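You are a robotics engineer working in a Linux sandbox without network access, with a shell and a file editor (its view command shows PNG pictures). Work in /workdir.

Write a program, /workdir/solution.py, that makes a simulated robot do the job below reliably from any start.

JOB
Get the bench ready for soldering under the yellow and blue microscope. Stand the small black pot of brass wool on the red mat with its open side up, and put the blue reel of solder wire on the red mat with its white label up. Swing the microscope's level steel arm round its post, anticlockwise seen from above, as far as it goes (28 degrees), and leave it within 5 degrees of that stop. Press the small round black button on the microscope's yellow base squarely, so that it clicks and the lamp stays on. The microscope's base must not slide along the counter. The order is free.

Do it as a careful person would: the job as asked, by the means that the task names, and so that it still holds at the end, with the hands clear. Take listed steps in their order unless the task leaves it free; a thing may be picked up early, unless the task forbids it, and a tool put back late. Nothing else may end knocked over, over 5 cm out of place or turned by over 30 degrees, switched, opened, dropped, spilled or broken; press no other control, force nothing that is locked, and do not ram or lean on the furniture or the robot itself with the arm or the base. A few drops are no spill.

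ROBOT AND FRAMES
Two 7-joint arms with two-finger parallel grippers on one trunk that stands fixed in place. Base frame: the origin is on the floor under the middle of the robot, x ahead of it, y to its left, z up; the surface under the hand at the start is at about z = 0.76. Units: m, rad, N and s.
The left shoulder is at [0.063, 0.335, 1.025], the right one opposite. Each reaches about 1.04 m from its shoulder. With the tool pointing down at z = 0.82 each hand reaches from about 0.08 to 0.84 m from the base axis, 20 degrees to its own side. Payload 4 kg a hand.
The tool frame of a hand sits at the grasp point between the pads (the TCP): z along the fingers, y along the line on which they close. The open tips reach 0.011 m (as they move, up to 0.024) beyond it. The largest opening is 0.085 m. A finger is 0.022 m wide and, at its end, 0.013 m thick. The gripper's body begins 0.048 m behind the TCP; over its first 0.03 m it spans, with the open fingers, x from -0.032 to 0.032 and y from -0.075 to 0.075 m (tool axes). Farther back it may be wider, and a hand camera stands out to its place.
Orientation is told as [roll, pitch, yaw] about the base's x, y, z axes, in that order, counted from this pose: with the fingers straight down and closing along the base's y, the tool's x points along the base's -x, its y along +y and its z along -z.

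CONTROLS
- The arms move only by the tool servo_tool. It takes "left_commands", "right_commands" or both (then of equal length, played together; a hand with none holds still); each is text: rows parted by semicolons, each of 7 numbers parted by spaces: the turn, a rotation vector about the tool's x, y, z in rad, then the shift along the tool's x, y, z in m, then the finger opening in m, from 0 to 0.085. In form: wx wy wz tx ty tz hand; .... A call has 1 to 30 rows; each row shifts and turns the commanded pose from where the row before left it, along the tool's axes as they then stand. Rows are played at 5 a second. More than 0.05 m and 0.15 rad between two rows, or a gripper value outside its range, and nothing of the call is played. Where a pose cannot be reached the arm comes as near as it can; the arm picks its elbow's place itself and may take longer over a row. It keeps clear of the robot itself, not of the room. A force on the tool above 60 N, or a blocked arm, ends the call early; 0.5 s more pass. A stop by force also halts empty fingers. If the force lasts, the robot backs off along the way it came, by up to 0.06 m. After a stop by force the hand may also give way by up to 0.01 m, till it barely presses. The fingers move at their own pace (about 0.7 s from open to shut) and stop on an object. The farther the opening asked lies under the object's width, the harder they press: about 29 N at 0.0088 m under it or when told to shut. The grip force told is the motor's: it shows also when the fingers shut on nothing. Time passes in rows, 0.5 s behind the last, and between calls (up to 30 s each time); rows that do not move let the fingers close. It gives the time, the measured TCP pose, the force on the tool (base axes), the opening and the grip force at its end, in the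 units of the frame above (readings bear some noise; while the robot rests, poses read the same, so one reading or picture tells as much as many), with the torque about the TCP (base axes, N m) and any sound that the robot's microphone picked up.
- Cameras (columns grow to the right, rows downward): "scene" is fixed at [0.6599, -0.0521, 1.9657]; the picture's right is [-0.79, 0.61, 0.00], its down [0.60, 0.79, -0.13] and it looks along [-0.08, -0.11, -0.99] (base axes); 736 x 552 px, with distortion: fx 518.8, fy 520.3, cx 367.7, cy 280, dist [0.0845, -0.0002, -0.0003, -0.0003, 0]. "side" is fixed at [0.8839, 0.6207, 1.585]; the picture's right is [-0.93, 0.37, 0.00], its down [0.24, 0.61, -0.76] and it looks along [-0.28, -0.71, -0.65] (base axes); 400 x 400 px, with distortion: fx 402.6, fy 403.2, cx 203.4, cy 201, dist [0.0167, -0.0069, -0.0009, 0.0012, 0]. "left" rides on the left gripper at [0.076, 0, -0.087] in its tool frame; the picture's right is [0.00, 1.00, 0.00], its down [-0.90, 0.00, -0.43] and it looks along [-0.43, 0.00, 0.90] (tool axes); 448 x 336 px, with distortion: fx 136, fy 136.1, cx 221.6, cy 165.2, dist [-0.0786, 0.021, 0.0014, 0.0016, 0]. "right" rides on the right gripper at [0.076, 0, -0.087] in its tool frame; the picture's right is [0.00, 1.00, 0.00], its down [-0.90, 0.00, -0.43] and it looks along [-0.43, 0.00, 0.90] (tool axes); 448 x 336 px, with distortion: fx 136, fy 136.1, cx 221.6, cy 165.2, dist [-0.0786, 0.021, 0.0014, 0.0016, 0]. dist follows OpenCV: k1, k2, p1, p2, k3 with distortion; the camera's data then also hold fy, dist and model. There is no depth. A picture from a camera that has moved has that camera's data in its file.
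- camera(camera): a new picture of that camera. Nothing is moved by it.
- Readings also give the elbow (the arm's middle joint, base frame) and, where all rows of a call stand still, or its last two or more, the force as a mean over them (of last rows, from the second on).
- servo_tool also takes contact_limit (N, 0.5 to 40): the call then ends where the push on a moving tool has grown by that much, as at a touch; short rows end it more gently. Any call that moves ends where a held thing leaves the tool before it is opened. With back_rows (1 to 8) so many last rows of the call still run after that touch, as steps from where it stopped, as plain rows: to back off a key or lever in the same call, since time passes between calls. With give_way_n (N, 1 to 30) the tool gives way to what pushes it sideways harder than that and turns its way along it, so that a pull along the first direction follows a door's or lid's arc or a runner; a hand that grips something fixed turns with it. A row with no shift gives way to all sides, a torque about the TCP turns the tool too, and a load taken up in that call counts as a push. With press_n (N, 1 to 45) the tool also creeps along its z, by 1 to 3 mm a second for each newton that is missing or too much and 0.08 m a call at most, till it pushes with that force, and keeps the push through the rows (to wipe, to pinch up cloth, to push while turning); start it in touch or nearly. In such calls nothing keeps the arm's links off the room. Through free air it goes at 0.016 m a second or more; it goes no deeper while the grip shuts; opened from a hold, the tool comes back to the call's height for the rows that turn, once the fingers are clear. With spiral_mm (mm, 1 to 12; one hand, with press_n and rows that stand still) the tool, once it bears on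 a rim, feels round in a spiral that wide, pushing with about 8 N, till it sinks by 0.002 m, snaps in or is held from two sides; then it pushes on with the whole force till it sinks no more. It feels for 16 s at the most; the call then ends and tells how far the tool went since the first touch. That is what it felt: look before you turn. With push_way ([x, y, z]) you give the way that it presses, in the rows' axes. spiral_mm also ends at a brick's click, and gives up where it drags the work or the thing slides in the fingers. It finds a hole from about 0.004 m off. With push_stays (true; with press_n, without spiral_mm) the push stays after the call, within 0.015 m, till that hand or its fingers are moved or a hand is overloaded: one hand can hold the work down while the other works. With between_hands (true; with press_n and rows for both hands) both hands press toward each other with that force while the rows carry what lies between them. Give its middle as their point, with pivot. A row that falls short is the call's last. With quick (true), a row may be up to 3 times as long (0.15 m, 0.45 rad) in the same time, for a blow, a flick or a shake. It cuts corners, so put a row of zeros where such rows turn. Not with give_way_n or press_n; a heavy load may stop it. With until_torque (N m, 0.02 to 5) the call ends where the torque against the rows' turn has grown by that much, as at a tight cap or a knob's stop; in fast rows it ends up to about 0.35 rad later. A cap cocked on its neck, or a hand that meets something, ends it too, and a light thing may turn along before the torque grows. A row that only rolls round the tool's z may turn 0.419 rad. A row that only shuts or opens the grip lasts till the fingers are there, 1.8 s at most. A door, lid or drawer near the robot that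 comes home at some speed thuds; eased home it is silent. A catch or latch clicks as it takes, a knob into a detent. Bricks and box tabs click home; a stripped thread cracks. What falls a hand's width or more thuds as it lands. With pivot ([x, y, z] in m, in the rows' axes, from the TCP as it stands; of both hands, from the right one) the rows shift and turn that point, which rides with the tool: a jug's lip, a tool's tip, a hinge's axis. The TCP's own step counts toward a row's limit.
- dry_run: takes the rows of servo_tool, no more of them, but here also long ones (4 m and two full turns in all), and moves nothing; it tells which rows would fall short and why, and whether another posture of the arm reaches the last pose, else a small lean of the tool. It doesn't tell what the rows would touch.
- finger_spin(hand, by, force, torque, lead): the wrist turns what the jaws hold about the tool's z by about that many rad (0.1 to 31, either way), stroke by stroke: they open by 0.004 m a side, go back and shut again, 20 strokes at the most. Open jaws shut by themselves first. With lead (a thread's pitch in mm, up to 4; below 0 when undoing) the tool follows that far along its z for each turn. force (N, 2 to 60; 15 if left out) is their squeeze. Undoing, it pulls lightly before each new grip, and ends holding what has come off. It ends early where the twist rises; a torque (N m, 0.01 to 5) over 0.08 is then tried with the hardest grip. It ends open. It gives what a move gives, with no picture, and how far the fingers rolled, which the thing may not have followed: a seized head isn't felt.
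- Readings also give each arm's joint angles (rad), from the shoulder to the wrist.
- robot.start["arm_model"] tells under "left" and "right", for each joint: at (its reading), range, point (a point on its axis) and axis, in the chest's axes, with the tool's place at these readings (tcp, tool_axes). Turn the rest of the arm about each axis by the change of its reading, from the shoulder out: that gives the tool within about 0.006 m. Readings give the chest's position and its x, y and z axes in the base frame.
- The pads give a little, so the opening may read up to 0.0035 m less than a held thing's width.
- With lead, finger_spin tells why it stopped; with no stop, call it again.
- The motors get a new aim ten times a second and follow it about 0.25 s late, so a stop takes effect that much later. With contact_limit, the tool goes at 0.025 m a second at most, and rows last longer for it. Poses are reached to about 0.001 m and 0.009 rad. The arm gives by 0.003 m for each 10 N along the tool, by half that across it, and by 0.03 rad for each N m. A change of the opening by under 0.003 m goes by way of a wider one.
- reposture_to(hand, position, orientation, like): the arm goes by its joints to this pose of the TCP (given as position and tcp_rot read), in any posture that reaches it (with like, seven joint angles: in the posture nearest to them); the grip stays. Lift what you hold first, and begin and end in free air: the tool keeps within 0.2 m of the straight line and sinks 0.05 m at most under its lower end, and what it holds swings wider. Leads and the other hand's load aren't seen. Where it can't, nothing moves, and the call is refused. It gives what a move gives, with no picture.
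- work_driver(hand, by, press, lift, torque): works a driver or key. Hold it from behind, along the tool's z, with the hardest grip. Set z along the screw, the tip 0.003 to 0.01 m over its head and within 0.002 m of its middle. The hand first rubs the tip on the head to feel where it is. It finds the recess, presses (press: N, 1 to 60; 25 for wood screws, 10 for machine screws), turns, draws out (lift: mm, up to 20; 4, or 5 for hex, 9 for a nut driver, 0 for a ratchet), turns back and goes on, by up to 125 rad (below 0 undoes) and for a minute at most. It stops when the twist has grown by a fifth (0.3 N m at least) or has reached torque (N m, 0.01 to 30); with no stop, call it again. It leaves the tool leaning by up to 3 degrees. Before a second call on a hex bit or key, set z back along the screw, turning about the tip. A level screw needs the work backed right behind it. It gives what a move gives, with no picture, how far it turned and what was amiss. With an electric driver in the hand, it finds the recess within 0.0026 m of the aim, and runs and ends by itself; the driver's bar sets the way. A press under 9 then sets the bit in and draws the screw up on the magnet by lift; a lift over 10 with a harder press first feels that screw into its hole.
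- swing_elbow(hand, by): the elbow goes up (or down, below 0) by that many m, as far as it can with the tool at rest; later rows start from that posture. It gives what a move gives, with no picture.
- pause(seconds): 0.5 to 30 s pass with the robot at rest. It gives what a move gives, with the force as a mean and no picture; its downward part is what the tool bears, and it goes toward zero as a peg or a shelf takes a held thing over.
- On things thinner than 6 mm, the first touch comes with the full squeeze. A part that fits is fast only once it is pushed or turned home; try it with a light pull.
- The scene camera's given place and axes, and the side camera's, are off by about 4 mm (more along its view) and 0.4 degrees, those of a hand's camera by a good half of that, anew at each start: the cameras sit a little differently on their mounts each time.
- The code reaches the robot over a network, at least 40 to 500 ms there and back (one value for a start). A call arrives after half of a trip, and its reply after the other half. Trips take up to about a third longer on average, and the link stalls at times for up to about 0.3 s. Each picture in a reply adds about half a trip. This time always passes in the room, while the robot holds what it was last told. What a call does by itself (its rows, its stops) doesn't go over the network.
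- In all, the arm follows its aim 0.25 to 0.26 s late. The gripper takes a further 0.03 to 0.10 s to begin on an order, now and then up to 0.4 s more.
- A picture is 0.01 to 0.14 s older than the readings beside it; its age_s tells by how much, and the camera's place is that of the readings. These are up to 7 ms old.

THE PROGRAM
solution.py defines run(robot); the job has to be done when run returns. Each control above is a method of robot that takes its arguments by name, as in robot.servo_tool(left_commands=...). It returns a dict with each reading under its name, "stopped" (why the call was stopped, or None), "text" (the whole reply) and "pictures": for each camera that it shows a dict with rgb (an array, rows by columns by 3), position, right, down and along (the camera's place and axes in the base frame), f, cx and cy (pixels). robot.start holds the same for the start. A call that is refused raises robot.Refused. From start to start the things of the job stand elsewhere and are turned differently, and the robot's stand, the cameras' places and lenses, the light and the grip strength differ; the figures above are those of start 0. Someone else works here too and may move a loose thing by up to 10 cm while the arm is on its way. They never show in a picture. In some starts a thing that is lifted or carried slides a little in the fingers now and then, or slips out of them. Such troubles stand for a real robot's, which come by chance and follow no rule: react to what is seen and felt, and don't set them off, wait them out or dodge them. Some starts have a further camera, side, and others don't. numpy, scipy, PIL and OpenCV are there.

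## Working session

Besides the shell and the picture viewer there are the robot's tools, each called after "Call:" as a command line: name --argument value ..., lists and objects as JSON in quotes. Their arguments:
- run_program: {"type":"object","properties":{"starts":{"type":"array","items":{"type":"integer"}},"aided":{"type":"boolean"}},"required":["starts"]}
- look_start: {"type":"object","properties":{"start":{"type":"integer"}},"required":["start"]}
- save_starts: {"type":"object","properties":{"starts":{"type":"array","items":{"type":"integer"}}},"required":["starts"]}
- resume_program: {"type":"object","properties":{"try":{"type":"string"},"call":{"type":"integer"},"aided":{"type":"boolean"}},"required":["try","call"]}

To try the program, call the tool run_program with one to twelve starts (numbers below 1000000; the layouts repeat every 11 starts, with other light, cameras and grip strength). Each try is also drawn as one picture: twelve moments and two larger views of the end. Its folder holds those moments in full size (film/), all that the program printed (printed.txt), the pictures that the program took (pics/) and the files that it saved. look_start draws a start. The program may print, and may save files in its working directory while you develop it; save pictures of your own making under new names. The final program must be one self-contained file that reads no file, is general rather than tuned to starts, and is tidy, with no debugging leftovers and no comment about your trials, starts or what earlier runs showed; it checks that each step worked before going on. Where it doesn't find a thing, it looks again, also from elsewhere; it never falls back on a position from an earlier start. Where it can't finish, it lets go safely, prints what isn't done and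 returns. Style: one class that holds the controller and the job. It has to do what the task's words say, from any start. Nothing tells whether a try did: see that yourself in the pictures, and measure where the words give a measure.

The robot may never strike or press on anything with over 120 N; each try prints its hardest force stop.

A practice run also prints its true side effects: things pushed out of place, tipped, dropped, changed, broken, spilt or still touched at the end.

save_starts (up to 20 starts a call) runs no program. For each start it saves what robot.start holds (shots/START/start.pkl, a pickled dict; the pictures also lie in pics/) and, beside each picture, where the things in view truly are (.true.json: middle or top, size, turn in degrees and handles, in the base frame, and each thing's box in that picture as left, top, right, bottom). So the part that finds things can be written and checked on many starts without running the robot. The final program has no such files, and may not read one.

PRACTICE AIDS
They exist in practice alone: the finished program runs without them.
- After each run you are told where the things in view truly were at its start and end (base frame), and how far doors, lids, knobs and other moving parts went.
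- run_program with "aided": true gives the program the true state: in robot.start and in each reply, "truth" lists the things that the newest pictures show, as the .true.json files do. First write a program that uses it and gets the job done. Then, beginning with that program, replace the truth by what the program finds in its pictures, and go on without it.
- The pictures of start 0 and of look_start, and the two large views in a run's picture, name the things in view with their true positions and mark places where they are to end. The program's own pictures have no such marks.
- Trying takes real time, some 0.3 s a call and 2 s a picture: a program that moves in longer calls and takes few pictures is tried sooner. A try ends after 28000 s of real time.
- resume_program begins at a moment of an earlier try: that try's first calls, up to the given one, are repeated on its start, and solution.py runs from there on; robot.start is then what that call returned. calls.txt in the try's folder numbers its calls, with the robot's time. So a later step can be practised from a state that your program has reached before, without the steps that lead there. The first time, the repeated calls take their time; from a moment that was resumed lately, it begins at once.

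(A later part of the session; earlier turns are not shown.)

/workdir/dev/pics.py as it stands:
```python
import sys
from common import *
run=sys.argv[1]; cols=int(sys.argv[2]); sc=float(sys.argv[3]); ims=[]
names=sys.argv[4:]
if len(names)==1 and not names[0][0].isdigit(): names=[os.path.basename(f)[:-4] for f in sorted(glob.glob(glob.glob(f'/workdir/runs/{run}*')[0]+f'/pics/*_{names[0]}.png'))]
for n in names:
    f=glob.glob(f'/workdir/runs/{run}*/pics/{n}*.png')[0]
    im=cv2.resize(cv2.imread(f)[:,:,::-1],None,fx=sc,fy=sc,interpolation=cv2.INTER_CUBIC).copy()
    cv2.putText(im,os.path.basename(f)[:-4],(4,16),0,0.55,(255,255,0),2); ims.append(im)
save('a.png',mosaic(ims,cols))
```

View /workdir/view/b.png

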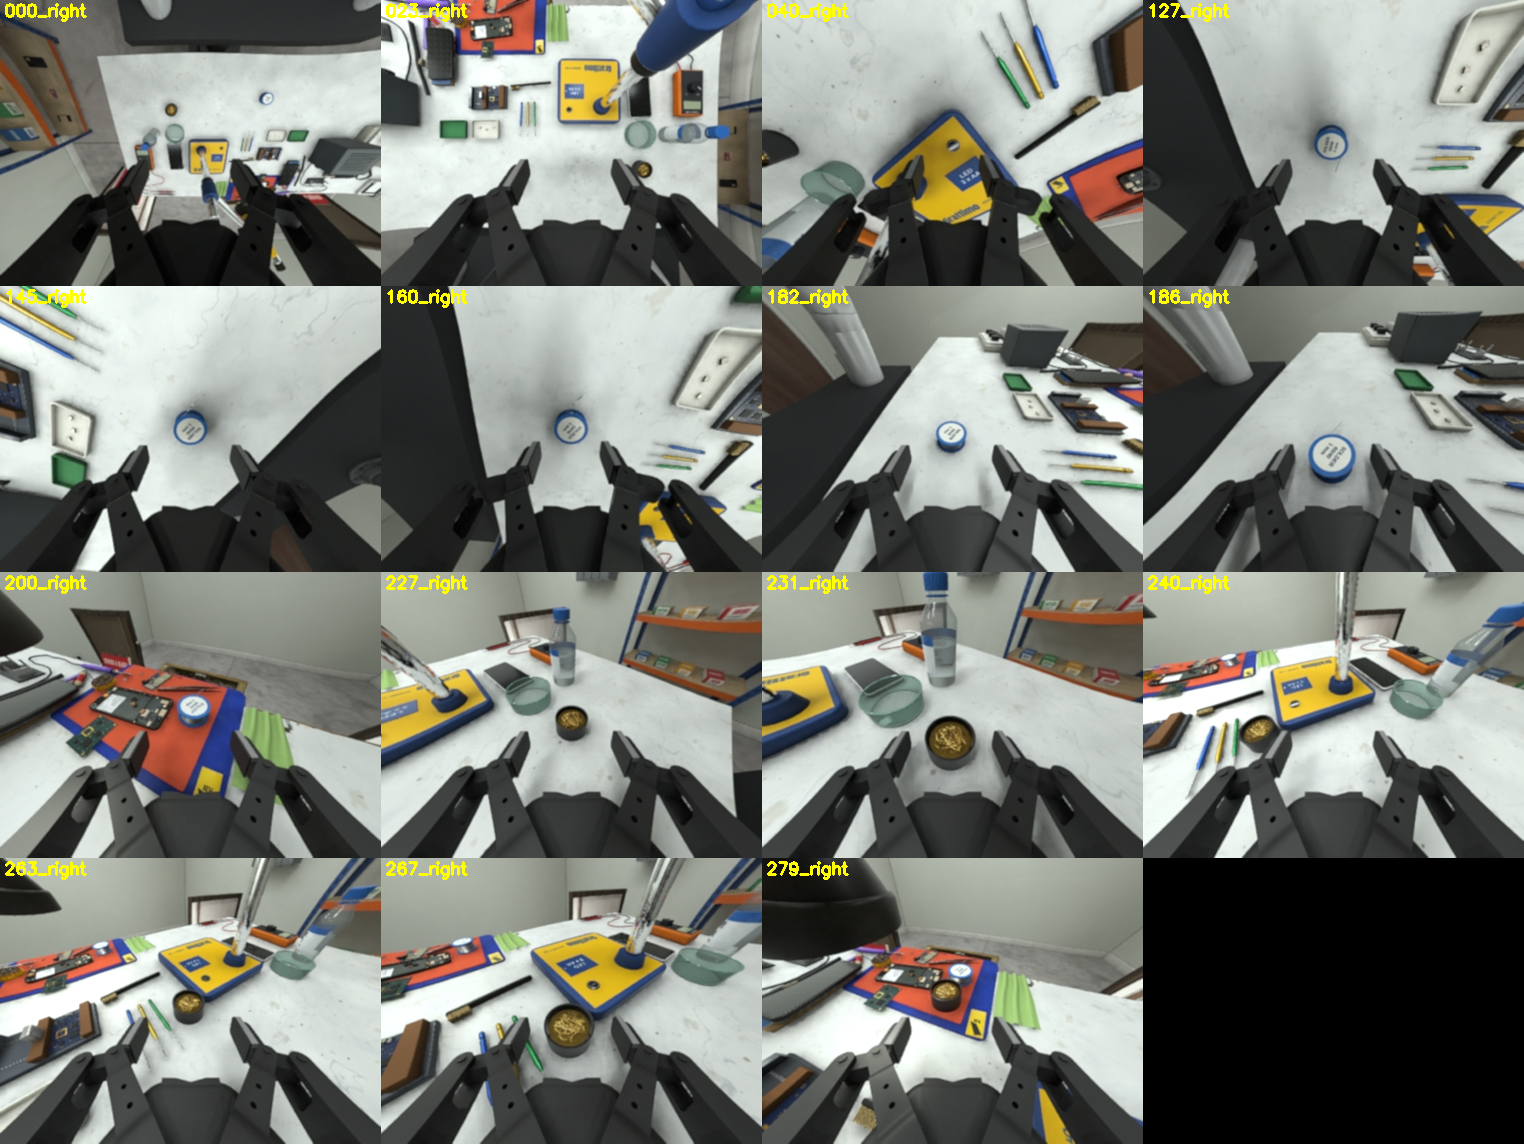

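View /workdir/view/a.png

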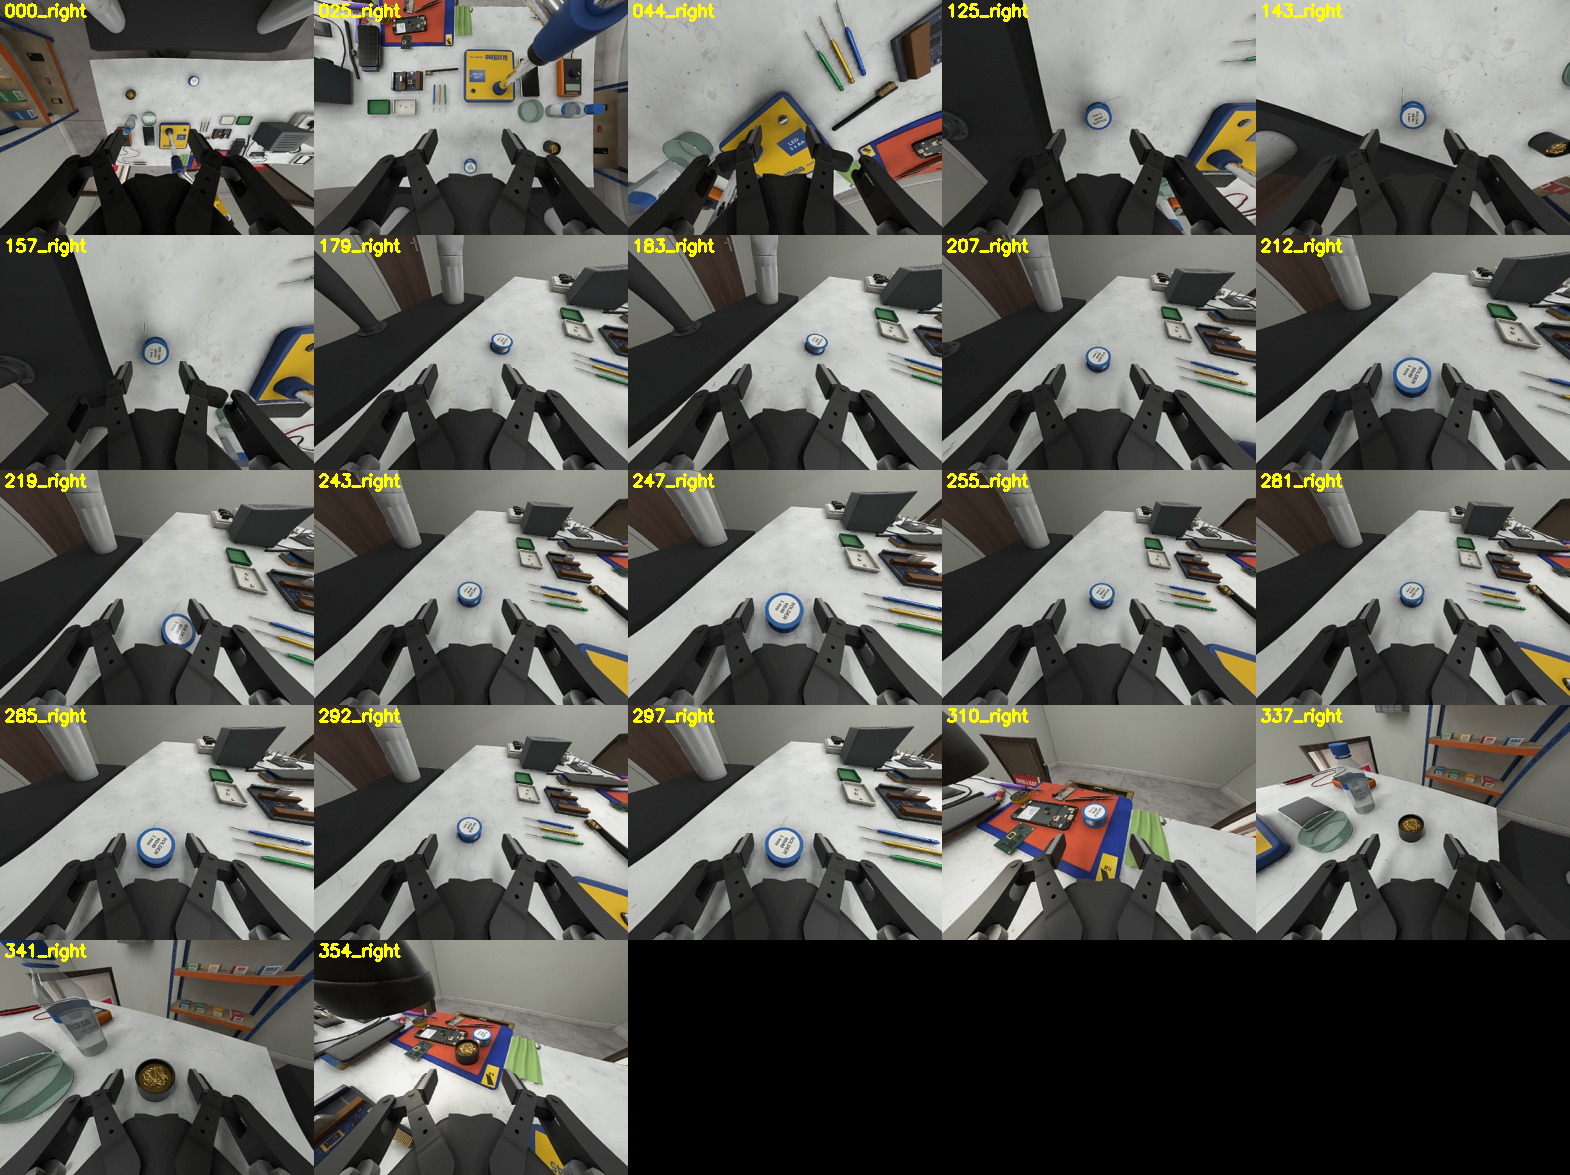

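```bash
cd /workdir/dev; cat times.py; python times.py 020_start41 280 620 | tr '\n' ' '; awk '$2>350 && $2<600' ../runs/020_start41/calls.txt | awk '{printf "%s:%s(%.1f) ", $2, substr($4,1,3), $2-p; p=$2}'; python pics.py 020_start41 3 1.15 212 219 243 247 255 281 285 292 297
```

```text
import sys,glob,os
run=glob.glob(f'/workdir/runs/{sys.argv[1]}')[0]; t0,t1=float(sys.argv[2]),float(sys.argv[3])
calls=[l.split() for l in open(f'{run}/calls.txt')]
cams=[float(c[1]) for c in calls if c[3]=='camera']
files=[f for f in sorted(glob.glob(f'{run}/pics/*.png')) if not os.path.basename(f).startswith('000')]
print(*[os.path.basename(f)[:-4] for t,f in zip(cams,files) if t0<=t<=t1 and (len(sys.argv)<5 or sys.argv[4] in f)])
179_right 183_right 195_scene 207_right 212_right 219_right 230_scene 243_right 247_right 255_right 268_scene 281_right 285_right 292_right 297_right 310_right 350.3:rep(350.3) 352.9:rep(2.6) 355.6:rep(2.7) 358.2:rep(2.6) 359.1:ser(0.9) 361.2:ser(2.1) 363.7:ser(2.5) 365.9:ser(2.2) 367.1:pau(1.2) 367.3:cam(0.2) 369.6:ser(2.3) 372.8:ser(3.2) 374.0:pau(1.2) 374.2:cam(0.2) 376.1:ser(1.9) 378.3:ser(2.2) 381.6:ser(3.3) 383.1:ser(1.5) 385.9:ser(2.8) 387.0:pau(1.1) 387.2:cam(0.2) 390.4:ser(3.2) 393.0:ser(2.6) 394.1:ser(1.1) 398.0:rep(3.9) 400.5:rep(2.5) 403.0:rep(2.5) 405.8:rep(2.8) 408.7:rep(2.9) 409.7:ser(1.0) 409.9:cam(0.2) 423.4:rep(13.5) 426.1:rep(2.7) 428.8:rep(2.7) 431.4:rep(2.6) 433.9:rep(2.5) 436.5:rep(2.6) 437.4:ser(0.9) 439.5:ser(2.1) 442.0:ser(2.5) 444.1:ser(2.1) 445.3:pau(1.2) 445.5:cam(0.2) 447.7:ser(2.2) 450.8:ser(3.1) 452.0:pau(1.2) 452.2:cam(0.2) 453.9:ser(1.7) 456.2:ser(2.3) 459.0:ser(2.8) 460.7:ser(1.7) 464.1:ser(3.4) 465.2:pau(1.1) 465.5:cam(0.3) 467.7:ser(2.2) 470.2:ser(2.5) 471.3:ser(1.1) 475.2:rep(3.9) 482.9:rep(7.7) 485.9:rep(3.0) 488.8:rep(2.9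) 491.6:rep(2.8) 494.6:rep(3.0) 497.5:rep(2.9) 498.4:ser(0.9) 498.6:cam(0.2) 510.2:rep(11.6) 513.0:rep(2.8) 515.6:rep(2.6) 518.1:rep(2.5) 520.4:rep(2.3) 522.8:rep(2.4) 523.6:ser(0.8) 525.7:ser(2.1) 528.3:ser(2.6) 530.4:ser(2.1) 531.5:pau(1.1) 531.8:cam(0.3) 534.0:ser(2.2) 537.1:ser(3.1) 538.3:pau(1.2) 538.5:cam(0.2) 540.2:ser(1.7) 542.6:ser(2.4) 543.9:ser(1.3) 544.8:ser(0.9) 547.1:ser(2.3) 548.3:pau(1.2) 548.5:cam(0.2) 550.8:ser(2.3) 553.9:ser(3.1) 555.0:pau(1.1) 555.2:cam(0.2) 557.1:ser(1.9) 559.4:ser(2.3) 566.1:ser(6.7) 571.0:ser(4.9) 576.5:ser(5.5) 579.7:ser(3.2) 581.0:ser(1.3) 582.1:ser(1.1) 583.6:ser(1.5) 588.5:ser(4.9) 589.7:pau(1.2) 589.9:cam(0.2) 592.2:ser(2.3) 598.9:ser(6.7) 
```

View /workdir/view/a.png

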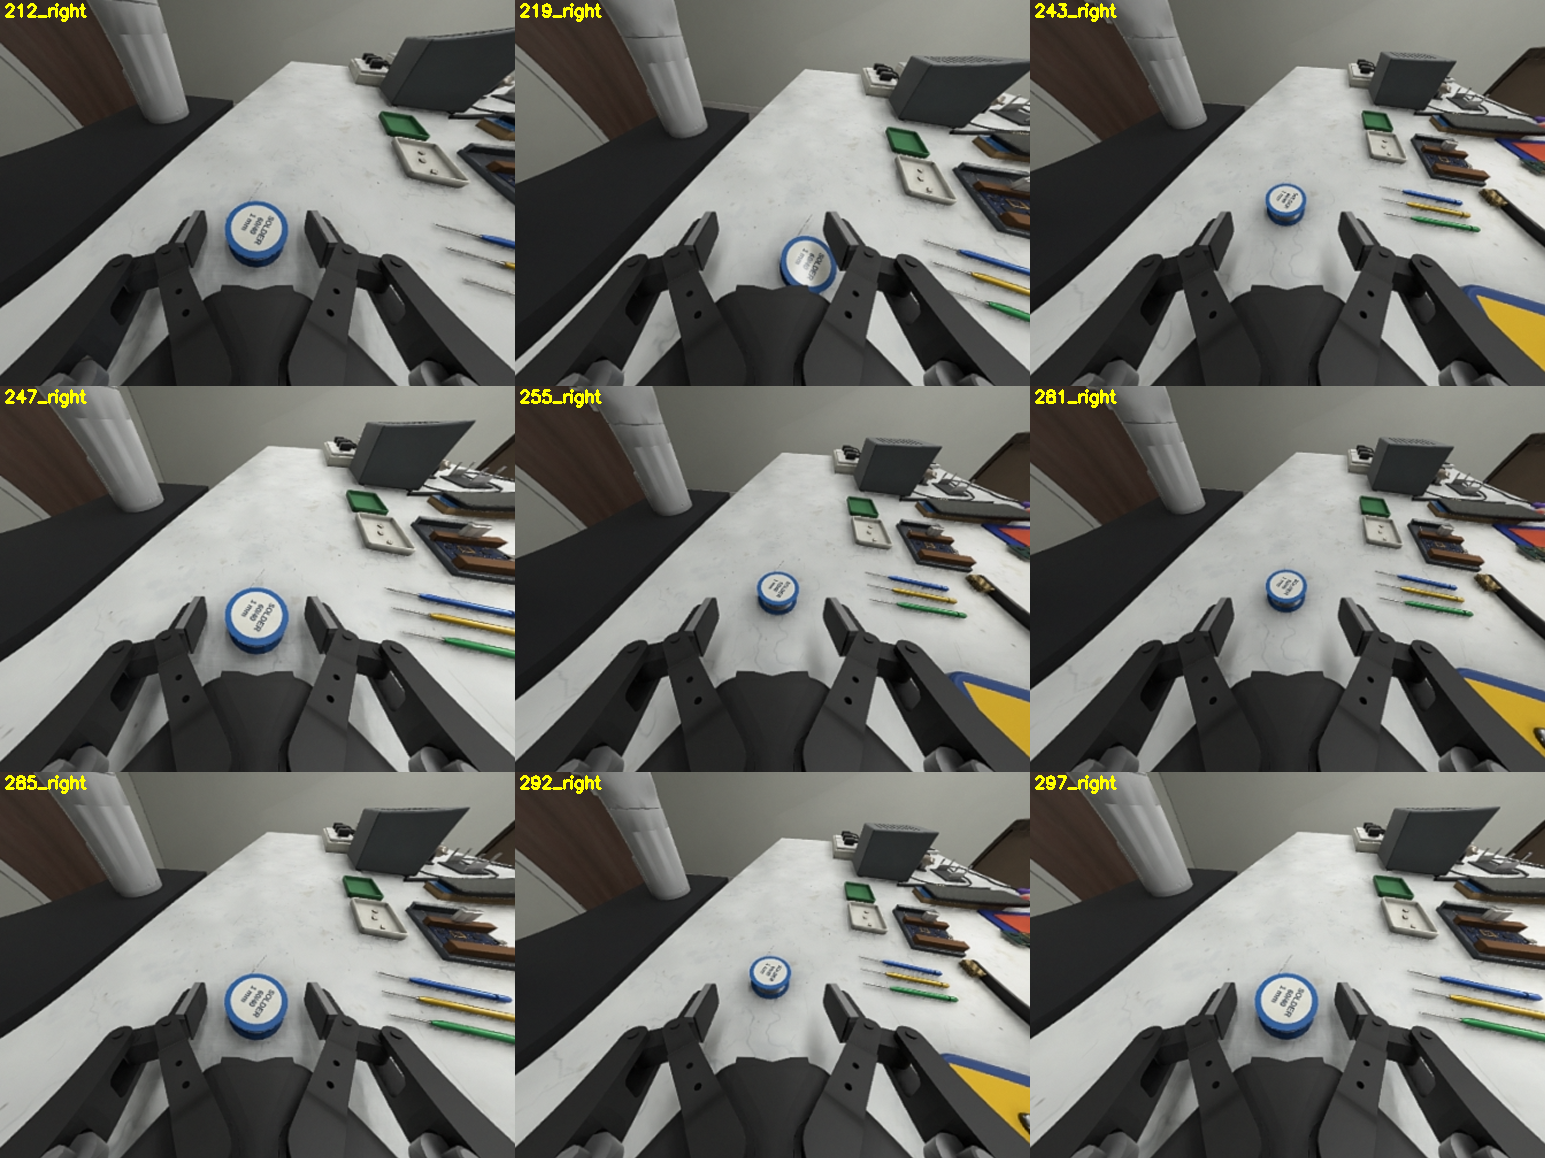

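Call:
run_program --starts '[1001,2003,3005,4007,5009,6011,7013,8015,9017,10019,11021]'

```text
start 1001: the program ran to its end; ended at 601 s after 271 calls; force stops 0; side effects: none; picture: runs/021_start1001/film.png
truly, at the start (base frame, m): brass wool pot middle [0.432, -0.174, 0.774], turned 128.0 degrees; red silicone mat middle [0.887, 0.064, 0.764], turned 90.0 degrees; solder reel middle [0.261, -0.11, 0.771], turned 28.0 degrees; microscope arm middle [0.723, -0.173, 1.021], turned to 0.0 degrees (shut 0.0, open 28.0); microscope lamp key middle [0.59, -0.175, 0.783], slid to -0.0 (shut 0.0, open 0.002); microscope stand middle [0.65, -0.235, 0.93], turned 90.0 degrees; stock bottle cap middle [0.52, -0.485, 0.894], turned 90.0 degrees; brass wool middle [0.432, -0.174, 0.779], slid to -0.0 (shut 0.0, open 0.011); white parts tray middle [0.535, 0.09, 0.766], turned 90.0 degrees; glass wash dish middle [0.519, -0.39, 0.775], turned 90.0 degrees
truly, at the end (base frame, m): brass wool pot middle [0.824, -0.024, 0.779], turned -177.0 degrees; red silicone mat middle [0.887, 0.064, 0.764], turned 90.0 degrees; solder reel middle [0.897, -0.029, 0.776], turned 163.0 degrees; microscope arm middle [0.674, -0.132, 1.021], turned to 23.7 degrees (shut 0.0, open 28.0); microscope lamp key middle [0.59, -0.175, 0.783], slid to -0.0 (shut 0.0, open 0.002); microscope stand middle [0.65, -0.235, 0.93], turned 90.0 degrees; stock bottle cap middle [0.52, -0.485, 0.894], turned 90.0 degrees
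truly, parts that move: microscope arm turns from 0 (shut) to 28 (open) degrees: 0 at the start, 0 to 28 on the way, 23.7 at the end; microscope lamp key slides from 0 (shut) to 2 (open) mm: -0 at the start, -0 to 1.3 on the way, -0 at the end; brass wool slides from 0 (shut) to 11 (open) mm: -0 at the start, -0 to -0 on the way, -0 at the end; meter dial turns from 0 (shut) to 90 (open) degrees: 0 at the start, 0 to 0 on the way, 0 at the end; focus knob turns from 0 (shut) to 300 (open) degrees: -0 at the start, -0 to -0 on the way, -0 at the end; holder's sprung jaw slides from 0 (shut) to 36 (open) mm: 2.7 at the start, 2.7 to 2.7 on the way, 2.7 at the end; microscope head slides from 0 (shut) to 40 (open) mm: -0 at the start, -0 to -0 on the way, -0 at the end; steel tweezers arm turns from 0 (shut) to 6 (open) degrees: 0 at the start, 0 to 0 on the way, 0 at the end
Done: switching the lamp on.
Done: swinging the microscope's arm.
Done: putting the reel of solder on the mat.
Done: putting the pot of brass wool on the mat.
Done: taking the hands clear.

start 2003: the program ran to its end; ended at 445 s after 205 calls; force stops 0; side effects: none; picture: runs/021_start2003/film.png
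truly, at the start (base frame, m): brass wool pot middle [0.473, -0.351, 0.774], turned -78.0 degrees; red silicone mat middle [0.887, 0.014, 0.764], turned 90.0 degrees; solder reel middle [0.319, -0.378, 0.771], turned -39.0 degrees; microscope arm middle [0.723, -0.223, 1.021], turned to 0.0 degrees (shut 0.0, open 28.0); microscope lamp key middle [0.59, -0.225, 0.783], slid to -0.0 (shut 0.0, open 0.002); microscope stand middle [0.65, -0.285, 0.93], turned 90.0 degrees; white parts tray middle [0.535, 0.04, 0.766], turned 90.0 degrees; holder's sprung jaw middle [0.635, 0.038, 0.776], slid to 0.0027 (shut 0.0, open 0.036); green scrap tray middle [0.535, 0.15, 0.766], turned 90.0 degrees; blue precision screwdriver middle [0.565, -0.075, 0.763], turned 178.0 degrees; navy donor board middle [0.635, 0.011, 0.769], turned 90.0 degrees; board holder middle [0.635, 0.03, 0.769], turned 90.0 degrees; gold precision screwdriver middle [0.565, -0.097, 0.763], turned -180.0 degrees; green precision screwdriver middle [0.565, -0.119, 0.763], turned -178.0 degrees
truly, at the end (base frame, m): brass wool pot middle [0.828, -0.071, 0.779], turned -3.0 degrees; red silicone mat middle [0.887, 0.014, 0.764], turned 90.0 degrees; solder reel middle [0.901, -0.075, 0.776], turned 167.0 degrees; microscope arm middle [0.674, -0.182, 1.021], turned to 23.7 degrees (shut 0.0, open 28.0); microscope lamp key middle [0.59, -0.225, 0.783], slid to -0.0 (shut 0.0, open 0.002); microscope stand middle [0.65, -0.285, 0.93], turned 90.0 degrees; stock bottle cap middle [0.52, -0.535, 0.894], turned 90.0 degrees; alcohol stock bottle middle [0.52, -0.535, 0.829], turned 90.0 degrees; screen warmer plug middle [0.53, 0.595, 0.801], turned 90.0 degrees
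truly, parts that move: microscope arm turns from 0 (shut) to 28 (open) degrees: 0 at the start, 0 to 28 on the way, 23.7 at the end; microscope lamp key slides from 0 (shut) to 2 (open) mm: -0 at the start, -0 to 1.2 on the way, -0 at the end; holder's sprung jaw slides from 0 (shut) to 36 (open) mm: 2.7 at the start, 2.7 to 2.7 on the way, 2.7 at the end; brass wool slides from 0 (shut) to 11 (open) mm: -0 at the start, -0 to -0 on the way, -0 at the end; meter dial turns from 0 (shut) to 90 (open) degrees: 0 at the start, 0 to 0 on the way, 0 at the end; focus knob turns from 0 (shut) to 300 (open) degrees: -0 at the start, -0 to -0 on the way, -0 at the end; microscope head slides from 0 (shut) to 40 (open) mm: -0 at the start, -0 to -0 on the way, -0 at the end; steel tweezers arm turns from 0 (shut) to 6 (open) degrees: 0 at the start, 0 to 0 on the way, 0 at the end
Done: switching the lamp on.
Done: swinging the microscope's arm.
Done: putting the reel of solder on the mat.
Done: putting the pot of brass wool on the mat.
Done: taking the hands clear.

start 3005: the program ran to its end; ended at 461 s after 229 calls; force stops 0; side effects: none; picture: runs/021_start3005/film.png
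truly, at the start (base frame, m): brass wool pot middle [0.408, -0.343, 0.774], turned -179.0 degrees; red silicone mat middle [0.887, 0.064, 0.764], turned 90.0 degrees; solder reel middle [0.383, 0.091, 0.771], turned -172.0 degrees; microscope arm middle [0.723, -0.173, 1.021], turned to 0.0 degrees (shut 0.0, open 28.0); microscope lamp key middle [0.59, -0.175, 0.783], slid to -0.0 (shut 0.0, open 0.002); microscope stand middle [0.65, -0.235, 0.93], turned 90.0 degrees; stock bottle cap middle [0.52, -0.485, 0.894], turned 90.0 degrees; brass wool middle [0.408, -0.343, 0.779], slid to -0.0 (shut 0.0, open 0.011); white parts tray middle [0.535, 0.09, 0.766], turned 90.0 degrees; alcohol stock bottle middle [0.52, -0.485, 0.829], turned 90.0 degrees; glass wash dish middle [0.519, -0.39, 0.775], turned 90.0 degrees
truly, at the end (base frame, m): brass wool pot middle [0.824, -0.017, 0.779], turned -89.0 degrees; red silicone mat middle [0.887, 0.064, 0.764], turned 90.0 degrees; solder reel middle [0.902, -0.029, 0.776], turned 164.0 degrees; microscope arm middle [0.674, -0.132, 1.021], turned to 23.7 degrees (shut 0.0, open 28.0); microscope lamp key middle [0.59, -0.175, 0.783], slid to -0.0 (shut 0.0, open 0.002); microscope stand middle [0.65, -0.235, 0.93], turned 90.0 degrees; stock bottle cap middle [0.52, -0.485, 0.894], turned 90.0 degrees
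truly, parts that move: microscope arm turns from 0 (shut) to 28 (open) degrees: 0 at the start, 0 to 28 on the way, 23.7 at the end; microscope lamp key slides from 0 (shut) to 2 (open) mm: -0 at the start, -0 to 1.3 on the way, -0 at the end; brass wool slides from 0 (shut) to 11 (open) mm: -0 at the start, -0 to -0 on the way, -0 at the end; meter dial turns from 0 (shut) to 90 (open) degrees: 0 at the start, 0 to 0 on the way, 0 at the end; focus knob turns from 0 (shut) to 300 (open) degrees: -0 at the start, -0 to -0 on the way, -0 at the end; holder's sprung jaw slides from 0 (shut) to 36 (open) mm: 2.7 at the start, 2.7 to 2.7 on the way, 2.7 at the end; microscope head slides from 0 (shut) to 40 (open) mm: -0 at the start, -0 to -0 on the way, -0 at the end; steel tweezers arm turns from 0 (shut) to 6 (open) degrees: 0 at the start, 0 to 0 on the way, 0 at the end
Done: switching the lamp on.
Done: swinging the microscope's arm.
Done: putting the reel of solder on the mat.
Done: putting the pot of brass wool on the mat.
Done: taking the hands clear.

start 4007: the program ran to its end; ended at 572 s after 274 calls; force stops 0; side effects: none; picture: runs/021_start4007/film.png
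truly, at the start (base frame, m): brass wool pot middle [0.351, -0.118, 0.774], turned -11.0 degrees; red silicone mat middle [0.937, 0.114, 0.764], turned 90.0 degrees; solder reel middle [0.468, -0.192, 0.771], turned 98.0 degrees; microscope arm middle [0.774, -0.123, 1.021], turned to 0.0 degrees (shut 0.0, open 28.0); microscope lamp key middle [0.64, -0.125, 0.783], slid to -0.0 (shut 0.0, open 0.002); microscope stand middle [0.7, -0.185, 0.93], turned 90.0 degrees; brass wool middle [0.351, -0.118, 0.779], slid to -0.0 (shut 0.0, open 0.011)
truly, at the end (base frame, m): brass wool pot middle [0.879, 0.027, 0.779], turned -86.0 degrees; red silicone mat middle [0.937, 0.114, 0.764], turned 90.0 degrees; solder reel middle [0.952, 0.023, 0.776], turned 173.0 degrees; microscope arm middle [0.724, -0.082, 1.021], turned to 23.7 degrees (shut 0.0, open 28.0); microscope lamp key middle [0.64, -0.125, 0.783], slid to -0.0 (shut 0.0, open 0.002); microscope stand middle [0.7, -0.185, 0.93], turned 90.0 degrees; stock bottle cap middle [0.57, -0.435, 0.894], turned 90.0 degrees
truly, parts that move: microscope arm turns from 0 (shut) to 28 (open) degrees: 0 at the start, 0 to 28 on the way, 23.7 at the end; microscope lamp key slides from 0 (shut) to 2 (open) mm: -0 at the start, -0 to 1 on the way, -0 at the end; brass wool slides from 0 (shut) to 11 (open) mm: -0 at the start, -0 to -0 on the way, -0 at the end; focus knob turns from 0 (shut) to 300 (open) degrees: -0 at the start, -0 to -0 on the way, -0 at the end; meter dial turns from 0 (shut) to 90 (open) degrees: 0 at the start, 0 to 0 on the way, 0 at the end; holder's sprung jaw slides from 0 (shut) to 36 (open) mm: 2.7 at the start, 2.7 to 2.7 on the way, 2.7 at the end; microscope head slides from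 0 (shut) to 40 (open) mm: -0 at the start, -0 to -0 on the way, -0 at the end; steel tweezers arm turns from 0 (shut) to 6 (open) degrees: 0 at the start, 0 to 0 on the way, 0 at the end
Done: switching the lamp on.
Done: swinging the microscope's arm.
Done: putting the reel of solder on the mat.
Done: putting the pot of brass wool on the mat.
Done: taking the hands clear.

start 5009: the program ran to its end; ended at 538 s after 243 calls; force stops 0; side effects: none; picture: runs/021_start5009/film.png
truly, at the start (base frame, m): brass wool pot middle [0.419, -0.213, 0.774], turned 132.0 degrees; red silicone mat middle [0.887, 0.164, 0.764], turned 90.0 degrees; solder reel middle [0.425, 0.029, 0.771], turned 30.0 degrees; microscope arm middle [0.723, -0.073, 1.021], turned to 0.0 degrees (shut 0.0, open 28.0); microscope lamp key middle [0.59, -0.075, 0.783], slid to -0.0 (shut 0.0, open 0.002); microscope stand middle [0.65, -0.135, 0.93], turned 90.0 degrees; stock bottle cap middle [0.52, -0.385, 0.894], turned 90.0 degrees; brass wool middle [0.419, -0.213, 0.779], slid to -0.0 (shut 0.0, open 0.011)
truly, at the end (base frame, m): brass wool pot middle [0.827, 0.083, 0.779], turned -152.0 degrees; red silicone mat middle [0.887, 0.164, 0.764], turned 90.0 degrees; solder reel middle [0.902, 0.078, 0.776], turned -168.0 degrees; microscope arm middle [0.674, -0.032, 1.021], turned to 23.7 degrees (shut 0.0, open 28.0); microscope lamp key middle [0.59, -0.075, 0.783], slid to -0.0 (shut 0.0, open 0.002); microscope stand middle [0.65, -0.135, 0.93], turned 90.0 degrees; stock bottle cap middle [0.52, -0.385, 0.894], turned 90.0 degrees
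truly, parts that move: microscope arm turns from 0 (shut) to 28 (open) degrees: 0 at the start, 0 to 28 on the way, 23.7 at the end; microscope lamp key slides from 0 (shut) to 2 (open) mm: -0 at the start, -0 to 1.2 on the way, -0 at the end; brass wool slides from 0 (shut) to 11 (open) mm: -0 at the start, -0 to -0 on the way, -0 at the end; meter dial turns from 0 (shut) to 90 (open) degrees: 0 at the start, 0 to 0 on the way, 0 at the end; focus knob turns from 0 (shut) to 300 (open) degrees: -0 at the start, -0 to -0 on the way, -0 at the end; microscope head slides from 0 (shut) to 40 (open) mm: -0 at the start, -0 to -0 on the way, -0 at the end; holder's sprung jaw slides from 0 (shut) to 36 (open) mm: 2.7 at the start, 2.7 to 2.7 on the way, 2.7 at the end; steel tweezers arm turns from 0 (shut) to 6 (open) degrees: 0 at the start, 0 to 0 on the way, 0 at the end
Done: switching the lamp on.
Done: swinging the microscope's arm.
Done: putting the reel of solder on the mat.
Done: putting the pot of brass wool on the mat.
Done: taking the hands clear.

start 6011: the program ran to its end; ended at 483 s after 214 calls; force stops 0; side effects: none; picture: runs/021_start6011/film.png
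truly, at the start (base frame, m): brass wool pot middle [0.323, -0.471, 0.774], turned -2.0 degrees; red silicone mat middle [0.887, 0.014, 0.764], turned 90.0 degrees; solder reel middle [0.405, -0.145, 0.771], turned -167.0 degrees; microscope arm middle [0.723, -0.223, 1.021], turned to 0.0 degrees (shut 0.0, open 28.0); microscope lamp key middle [0.59, -0.225, 0.783], slid to -0.0 (shut 0.0, open 0.002); microscope stand middle [0.65, -0.285, 0.93], turned 90.0 degrees; white parts tray middle [0.535, 0.04, 0.766], turned 90.0 degrees; stock bottle cap middle [0.52, -0.535, 0.894], turned 90.0 degrees; green scrap tray middle [0.535, 0.15, 0.766], turned 90.0 degrees; holder's sprung jaw middle [0.635, 0.038, 0.776], slid to 0.0027 (shut 0.0, open 0.036); navy donor board middle [0.635, 0.011, 0.769], turned 90.0 degrees; board holder middle [0.635, 0.03, 0.769], turned 90.0 degrees; blue precision screwdriver middle [0.565, -0.075, 0.763], turned 178.0 degrees
truly, at the end (base frame, m): brass wool pot middle [0.828, -0.07, 0.779], turned 123.0 degrees; red silicone mat middle [0.887, 0.014, 0.764], turned 90.0 degrees; solder reel middle [0.903, -0.077, 0.776], turned 173.0 degrees; microscope arm middle [0.674, -0.182, 1.021], turned to 23.7 degrees (shut 0.0, open 28.0); microscope lamp key middle [0.59, -0.225, 0.783], slid to -0.0 (shut 0.0, open 0.002); microscope stand middle [0.65, -0.285, 0.93], turned 90.0 degrees; stock bottle cap middle [0.52, -0.535, 0.894], turned 90.0 degrees; alcohol stock bottle middle [0.52, -0.535, 0.829], turned 90.0 degrees; screen warmer plug middle [0.53, 0.595, 0.801], turned 90.0 degrees
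truly, parts that move: microscope arm turns from 0 (shut) to 28 (open) degrees: 0 at the start, 0 to 28 on the way, 23.7 at the end; microscope lamp key slides from 0 (shut) to 2 (open) mm: -0 at the start, -0 to 1.3 on the way, -0 at the end; holder's sprung jaw slides from 0 (shut) to 36 (open) mm: 2.7 at the start, 2.7 to 2.7 on the way, 2.7 at the end; brass wool slides from 0 (shut) to 11 (open) mm: -0 at the start, -0 to -0 on the way, -0 at the end; meter dial turns from 0 (shut) to 90 (open) degrees: 0 at the start, 0 to 0 on the way, 0 at the end; focus knob turns from 0 (shut) to 300 (open) degrees: -0 at the start, -0 to -0 on the way, -0 at the end; microscope head slides from 0 (shut) to 40 (open) mm: -0 at the start, -0 to -0 on the way, -0 at the end; iron heat dial turns from 0 (shut) to 200 (open) degrees: 0 at the start, 0 to 0 on the way, 0 at the end
Done: switching the lamp on.
Done: swinging the microscope's arm.
Done: putting the reel of solder on the mat.
Done: putting the pot of brass wool on the mat.
Done: taking the hands clear.

start 7013: the program ran to its end; ended at 563 s after 249 calls; force stops 0; side effects: none; picture: runs/021_start7013/film.png
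truly, at the start (base frame, m): brass wool pot middle [0.278, -0.168, 0.774], turned 124.0 degrees; red silicone mat middle [0.887, 0.014, 0.764], turned 90.0 degrees; solder reel middle [0.337, -0.33, 0.771], turned -49.0 degrees; microscope arm middle [0.724, -0.223, 1.021], turned to 0.0 degrees (shut 0.0, open 28.0); microscope lamp key middle [0.59, -0.225, 0.783], slid to -0.0 (shut 0.0, open 0.002); microscope stand middle [0.65, -0.285, 0.93], turned 90.0 degrees; white parts tray middle [0.535, 0.04, 0.766], turned 90.0 degrees; stock bottle cap middle [0.52, -0.535, 0.894], turned 90.0 degrees; holder's sprung jaw middle [0.635, 0.039, 0.776], slid to 0.0027 (shut 0.0, open 0.036); blue precision screwdriver middle [0.565, -0.075, 0.763], turned 178.0 degrees; green scrap tray middle [0.535, 0.15, 0.766], turned 90.0 degrees; brass wool middle [0.278, -0.168, 0.779], slid to -0.0 (shut 0.0, open 0.011); navy donor board middle [0.635, 0.011, 0.769], turned 90.0 degrees; gold precision screwdriver middle [0.565, -0.097, 0.763], turned -180.0 degrees; board holder middle [0.635, 0.03, 0.769], turned 90.0 degrees; green precision screwdriver middle [0.565, -0.119, 0.763], turned -178.0 degrees
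truly, at the end (base frame, m): brass wool pot middle [0.831, -0.072, 0.779], turned 34.0 degrees; red silicone mat middle [0.887, 0.014, 0.764], turned 90.0 degrees; solder reel middle [0.905, -0.079, 0.776], turned 165.0 degrees; microscope arm middle [0.674, -0.182, 1.021], turned to 23.7 degrees (shut 0.0, open 28.0); microscope lamp key middle [0.59, -0.225, 0.783], slid to -0.0 (shut 0.0, open 0.002); microscope stand middle [0.65, -0.285, 0.93], turned 90.0 degrees; stock bottle cap middle [0.52, -0.535, 0.894], turned 90.0 degrees; alcohol stock bottle middle [0.52, -0.535, 0.829], turned 90.0 degrees; screen warmer plug middle [0.53, 0.595, 0.801], turned 90.0 degrees
truly, parts that move: microscope arm turns from 0 (shut) to 28 (open) degrees: 0 at the start, 0 to 28 on the way, 23.7 at the end; microscope lamp key slides from 0 (shut) to 2 (open) mm: -0 at the start, -0 to 1.1 on the way, -0 at the end; holder's sprung jaw slides from 0 (shut) to 36 (open) mm: 2.7 at the start, 2.7 to 2.7 on the way, 2.7 at the end; brass wool slides from 0 (shut) to 11 (open) mm: -0 at the start, -0 to -0 on the way, -0 at the end; meter dial turns from 0 (shut) to 90 (open) degrees: 0 at the start, 0 to 0 on the way, 0 at the end; focus knob turns from 0 (shut) to 300 (open) degrees: -0 at the start, -0 to -0 on the way, -0 at the end; microscope head slides from 0 (shut) to 40 (open) mm: -0 at the start, -0 to -0 on the way, -0 at the end; steel tweezers arm turns from 0 (shut) to 6 (open) degrees: 0 at the start, 0 to 0 on the way, 0 at the end
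Done: switching the lamp on.
Done: swinging the microscope's arm.
Done: putting the reel of solder on the mat.
Done: putting the pot of brass wool on the mat.
Done: taking the hands clear.

start 8015: the program ran to its end; ended at 531 s after 210 calls; force stops 0; side effects: none; picture: runs/021_start8015/film.png
truly, at the start (base frame, m): brass wool pot middle [0.258, -0.169, 0.774], turned 109.0 degrees; red silicone mat middle [0.887, 0.164, 0.764], turned 90.0 degrees; solder reel middle [0.365, -0.144, 0.771], turned -60.0 degrees; microscope arm middle [0.723, -0.073, 1.021], turned to 0.0 degrees (shut 0.0, open 28.0); microscope lamp key middle [0.59, -0.075, 0.783], slid to -0.0 (shut 0.0, open 0.002); microscope stand middle [0.65, -0.135, 0.93], turned 90.0 degrees; stock bottle cap middle [0.52, -0.385, 0.894], turned 90.0 degrees; brass wool middle [0.258, -0.169, 0.779], slid to -0.0 (shut 0.0, open 0.011)
truly, at the end (base frame, m): brass wool pot middle [0.827, 0.075, 0.779], turned 11.0 degrees; red silicone mat middle [0.887, 0.164, 0.764], turned 90.0 degrees; solder reel middle [0.897, 0.076, 0.776], turned 167.0 degrees; microscope arm middle [0.674, -0.032, 1.021], turned to 23.7 degrees (shut 0.0, open 28.0); microscope lamp key middle [0.59, -0.075, 0.783], slid to -0.0 (shut 0.0, open 0.002); microscope stand middle [0.65, -0.135, 0.93], turned 90.0 degrees; stock bottle cap middle [0.52, -0.385, 0.894], turned 90.0 degrees
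truly, parts that move: microscope arm turns from 0 (shut) to 28 (open) degrees: 0 at the start, 0 to 28 on the way, 23.7 at the end; microscope lamp key slides from 0 (shut) to 2 (open) mm: -0 at the start, -0 to 1.2 on the way, -0 at the end; brass wool slides from 0 (shut) to 11 (open) mm: -0 at the start, -0 to -0 on the way, -0 at the end; meter dial turns from 0 (shut) to 90 (open) degrees: 0 at the start, 0 to 0 on the way, 0 at the end; focus knob turns from 0 (shut) to 300 (open) degrees: -0 at the start, -0 to -0 on the way, -0 at the end; microscope head slides from 0 (shut) to 40 (open) mm: -0 at the start, -0 to -0 on the way, -0 at the end; holder's sprung jaw slides from 0 (shut) to 36 (open) mm: 2.7 at the start, 2.7 to 2.7 on the way, 2.7 at the end; steel tweezers arm turns from 0 (shut) to 6 (open) degrees: 0 at the start, 0 to 0 on the way, 0 at the end
Done: switching the lamp on.
Done: swinging the microscope's arm.
Done: putting the reel of solder on the mat.
Done: putting the pot of brass wool on the mat.
Done: taking the hands clear.

start 9017: the program ran to its end; ended at 459 s after 211 calls; force stops 0; side effects: none; picture: runs/021_start9017/film.png
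truly, at the start (base frame, m): brass wool pot middle [0.378, -0.281, 0.774], turned -48.0 degrees; red silicone mat middle [0.887, 0.264, 0.764], turned 90.0 degrees; solder reel middle [0.323, 0.04, 0.771], turned -158.0 degrees; microscope arm middle [0.723, 0.027, 1.021], turned to 0.0 degrees (shut 0.0, open 28.0); microscope lamp key middle [0.59, 0.025, 0.783], slid to -0.0 (shut 0.0, open 0.002); microscope stand middle [0.65, -0.035, 0.93], turned 90.0 degrees; stock bottle cap middle [0.52, -0.285, 0.894], turned 90.0 degrees; white parts tray middle [0.535, 0.29, 0.766], turned 90.0 degrees; blue precision screwdriver middle [0.565, 0.175, 0.763], turned 178.0 degrees
truly, at the end (base frame, m): brass wool pot middle [0.825, 0.181, 0.779], turned 28.0 degrees; red silicone mat middle [0.887, 0.264, 0.764], turned 90.0 degrees; solder reel middle [0.898, 0.172, 0.776], turned 163.0 degrees; microscope arm middle [0.674, 0.068, 1.021], turned to 23.7 degrees (shut 0.0, open 28.0); microscope lamp key middle [0.59, 0.025, 0.783], slid to -0.0 (shut 0.0, open 0.002); microscope stand middle [0.65, -0.035, 0.93], turned 90.0 degrees
truly, parts that move: microscope arm turns from 0 (shut) to 28 (open) degrees: 0 at the start, 0 to 28 on the way, 23.7 at the end; microscope lamp key slides from 0 (shut) to 2 (open) mm: -0 at the start, -0 to 0.9 on the way, -0 at the end; brass wool slides from 0 (shut) to 11 (open) mm: -0 at the start, -0 to -0 on the way, -0 at the end; meter dial turns from 0 (shut) to 90 (open) degrees: 0 at the start, 0 to 0 on the way, 0 at the end; focus knob turns from 0 (shut) to 300 (open) degrees: -0 at the start, -0 to -0 on the way, -0 at the end; microscope head slides from 0 (shut) to 40 (open) mm: -0 at the start, -0 to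 -0 on the way, -0 at the end; holder's sprung jaw slides from 0 (shut) to 36 (open) mm: 2.7 at the start, 2.7 to 2.7 on the way, 2.7 at the end; steel tweezers arm turns from 0 (shut) to 6 (open) degrees: 0 at the start, 0 to 0 on the way, 0 at the end
Done: switching the lamp on.
Done: swinging the microscope's arm.
Done: putting the reel of solder on the mat.
Done: putting the pot of brass wool on the mat.
Done: taking the hands clear.

start 10019: the program ran to its end; ended at 500 s after 229 calls; force stops 0; side effects: none; picture: runs/021_start10019/film.png
truly, at the start (base frame, m): brass wool pot middle [0.413, -0.3, 0.774], turned -43.0 degrees; red silicone mat middle [0.887, 0.164, 0.764], turned 90.0 degrees; solder reel middle [0.363, 0.076, 0.771], turned 75.0 degrees; microscope arm middle [0.723, -0.073, 1.021], turned to 0.0 degrees (shut 0.0, open 28.0); microscope lamp key middle [0.59, -0.075, 0.783], slid to -0.0 (shut 0.0, open 0.002); microscope stand middle [0.65, -0.135, 0.93], turned 90.0 degrees; stock bottle cap middle [0.52, -0.385, 0.894], turned 90.0 degrees; brass wool middle [0.413, -0.3, 0.779], slid to -0.0 (shut 0.0, open 0.011)
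truly, at the end (base frame, m): brass wool pot middle [0.826, 0.08, 0.779], turned 30.0 degrees; red silicone mat middle [0.887, 0.164, 0.764], turned 90.0 degrees; solder reel middle [0.907, 0.069, 0.776], turned 165.0 degrees; microscope arm middle [0.674, -0.032, 1.021], turned to 23.7 degrees (shut 0.0, open 28.0); microscope lamp key middle [0.59, -0.075, 0.783], slid to -0.0 (shut 0.0, open 0.002); microscope stand middle [0.65, -0.135, 0.93], turned 90.0 degrees; stock bottle cap middle [0.52, -0.385, 0.894], turned 90.0 degrees
truly, parts that move: microscope arm turns from 0 (shut) to 28 (open) degrees: 0 at the start, 0 to 28 on the way, 23.7 at the end; microscope lamp key slides from 0 (shut) to 2 (open) mm: -0 at the start, -0 to 1.2 on the way, -0 at the end; brass wool slides from 0 (shut) to 11 (open) mm: -0 at the start, -0 to -0 on the way, -0 at the end; meter dial turns from 0 (shut) to 90 (open) degrees: 0 at the start, 0 to 0 on the way, 0 at the end; focus knob turns from 0 (shut) to 300 (open) degrees: -0 at the start, -0 to -0 on the way, -0 at the end; microscope head slides from 0 (shut) to 40 (open) mm: -0 at the start, -0 to -0 on the way, -0 at the end; holder's sprung jaw slides from 0 (shut) to 36 (open) mm: 2.7 at the start, 2.7 to 2.7 on the way, 2.7 at the end; steel tweezers arm turns from 0 (shut) to 6 (open) degrees: 0 at the start, 0 to 0 on the way, 0 at the end
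Done: switching the lamp on.
Done: swinging the microscope's arm.
Done: putting the reel of solder on the mat.
Done: putting the pot of brass wool on the mat.
Done: taking the hands clear.

start 11021: the program ran to its end; ended at 395 s after 191 calls; force stops 0; side effects: none; picture: runs/021_start11021/film.png
truly, at the start (base frame, m): brass wool pot middle [0.385, -0.386, 0.774], turned 35.0 degrees; red silicone mat middle [0.937, 0.064, 0.764], turned 90.0 degrees; solder reel middle [0.294, 0.061, 0.771], turned -102.0 degrees; microscope arm middle [0.773, -0.173, 1.021], turned to 0.0 degrees (shut 0.0, open 28.0); microscope lamp key middle [0.64, -0.175, 0.783], slid to -0.0 (shut 0.0, open 0.002); microscope stand middle [0.7, -0.235, 0.93], turned 90.0 degrees; stock bottle cap middle [0.57, -0.485, 0.894], turned 90.0 degrees; brass wool middle [0.385, -0.386, 0.779], slid to -0.0 (shut 0.0, open 0.011)
truly, at the end (base frame, m): brass wool pot middle [0.875, -0.013, 0.779], turned 140.0 degrees; red silicone mat middle [0.937, 0.064, 0.764], turned 90.0 degrees; solder reel middle [0.954, -0.025, 0.776], turned 174.0 degrees; microscope arm middle [0.724, -0.132, 1.021], turned to 23.7 degrees (shut 0.0, open 28.0); microscope lamp key middle [0.64, -0.175, 0.783], slid to -0.0 (shut 0.0, open 0.002); microscope stand middle [0.7, -0.235, 0.93], turned 90.0 degrees; stock bottle cap middle [0.57, -0.485, 0.894], turned 90.0 degrees
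truly, parts that move: microscope arm turns from 0 (shut) to 28 (open) degrees: 0 at the start, 0 to 28 on the way, 23.7 at the end; microscope lamp key slides from 0 (shut) to 2 (open) mm: -0 at the start, -0 to 1.3 on the way, -0 at the end; brass wool slides from 0 (shut) to 11 (open) mm: -0 at the start, -0 to -0 on the way, -0 at the end; meter dial turns from 0 (shut) to 90 (open) degrees: 0 at the start, 0 to 0 on the way, 0 at the end; focus knob turns from 0 (shut) to 300 (open) degrees: -0 at the start, -0 to -0 on the way, -0 at the end; holder's sprung jaw slides from 0 (shut) to 36 (open) mm: 2.7 at the start, 2.7 to 2.7 on the way, 2.7 at the end; microscope head slides from 0 (shut) to 40 (open) mm: -0 at the start, -0 to -0 on the way, -0 at the end; steel tweezers arm turns from 0 (shut) to 6 (open) degrees: 0 at the start, 0 to 0 on the way, 0 at the end
Done: switching the lamp on.
Done: swinging the microscope's arm.
Done: putting the reel of solder on the mat.
Done: putting the pot of brass wool on the mat.
Done: taking the hands clear.
```

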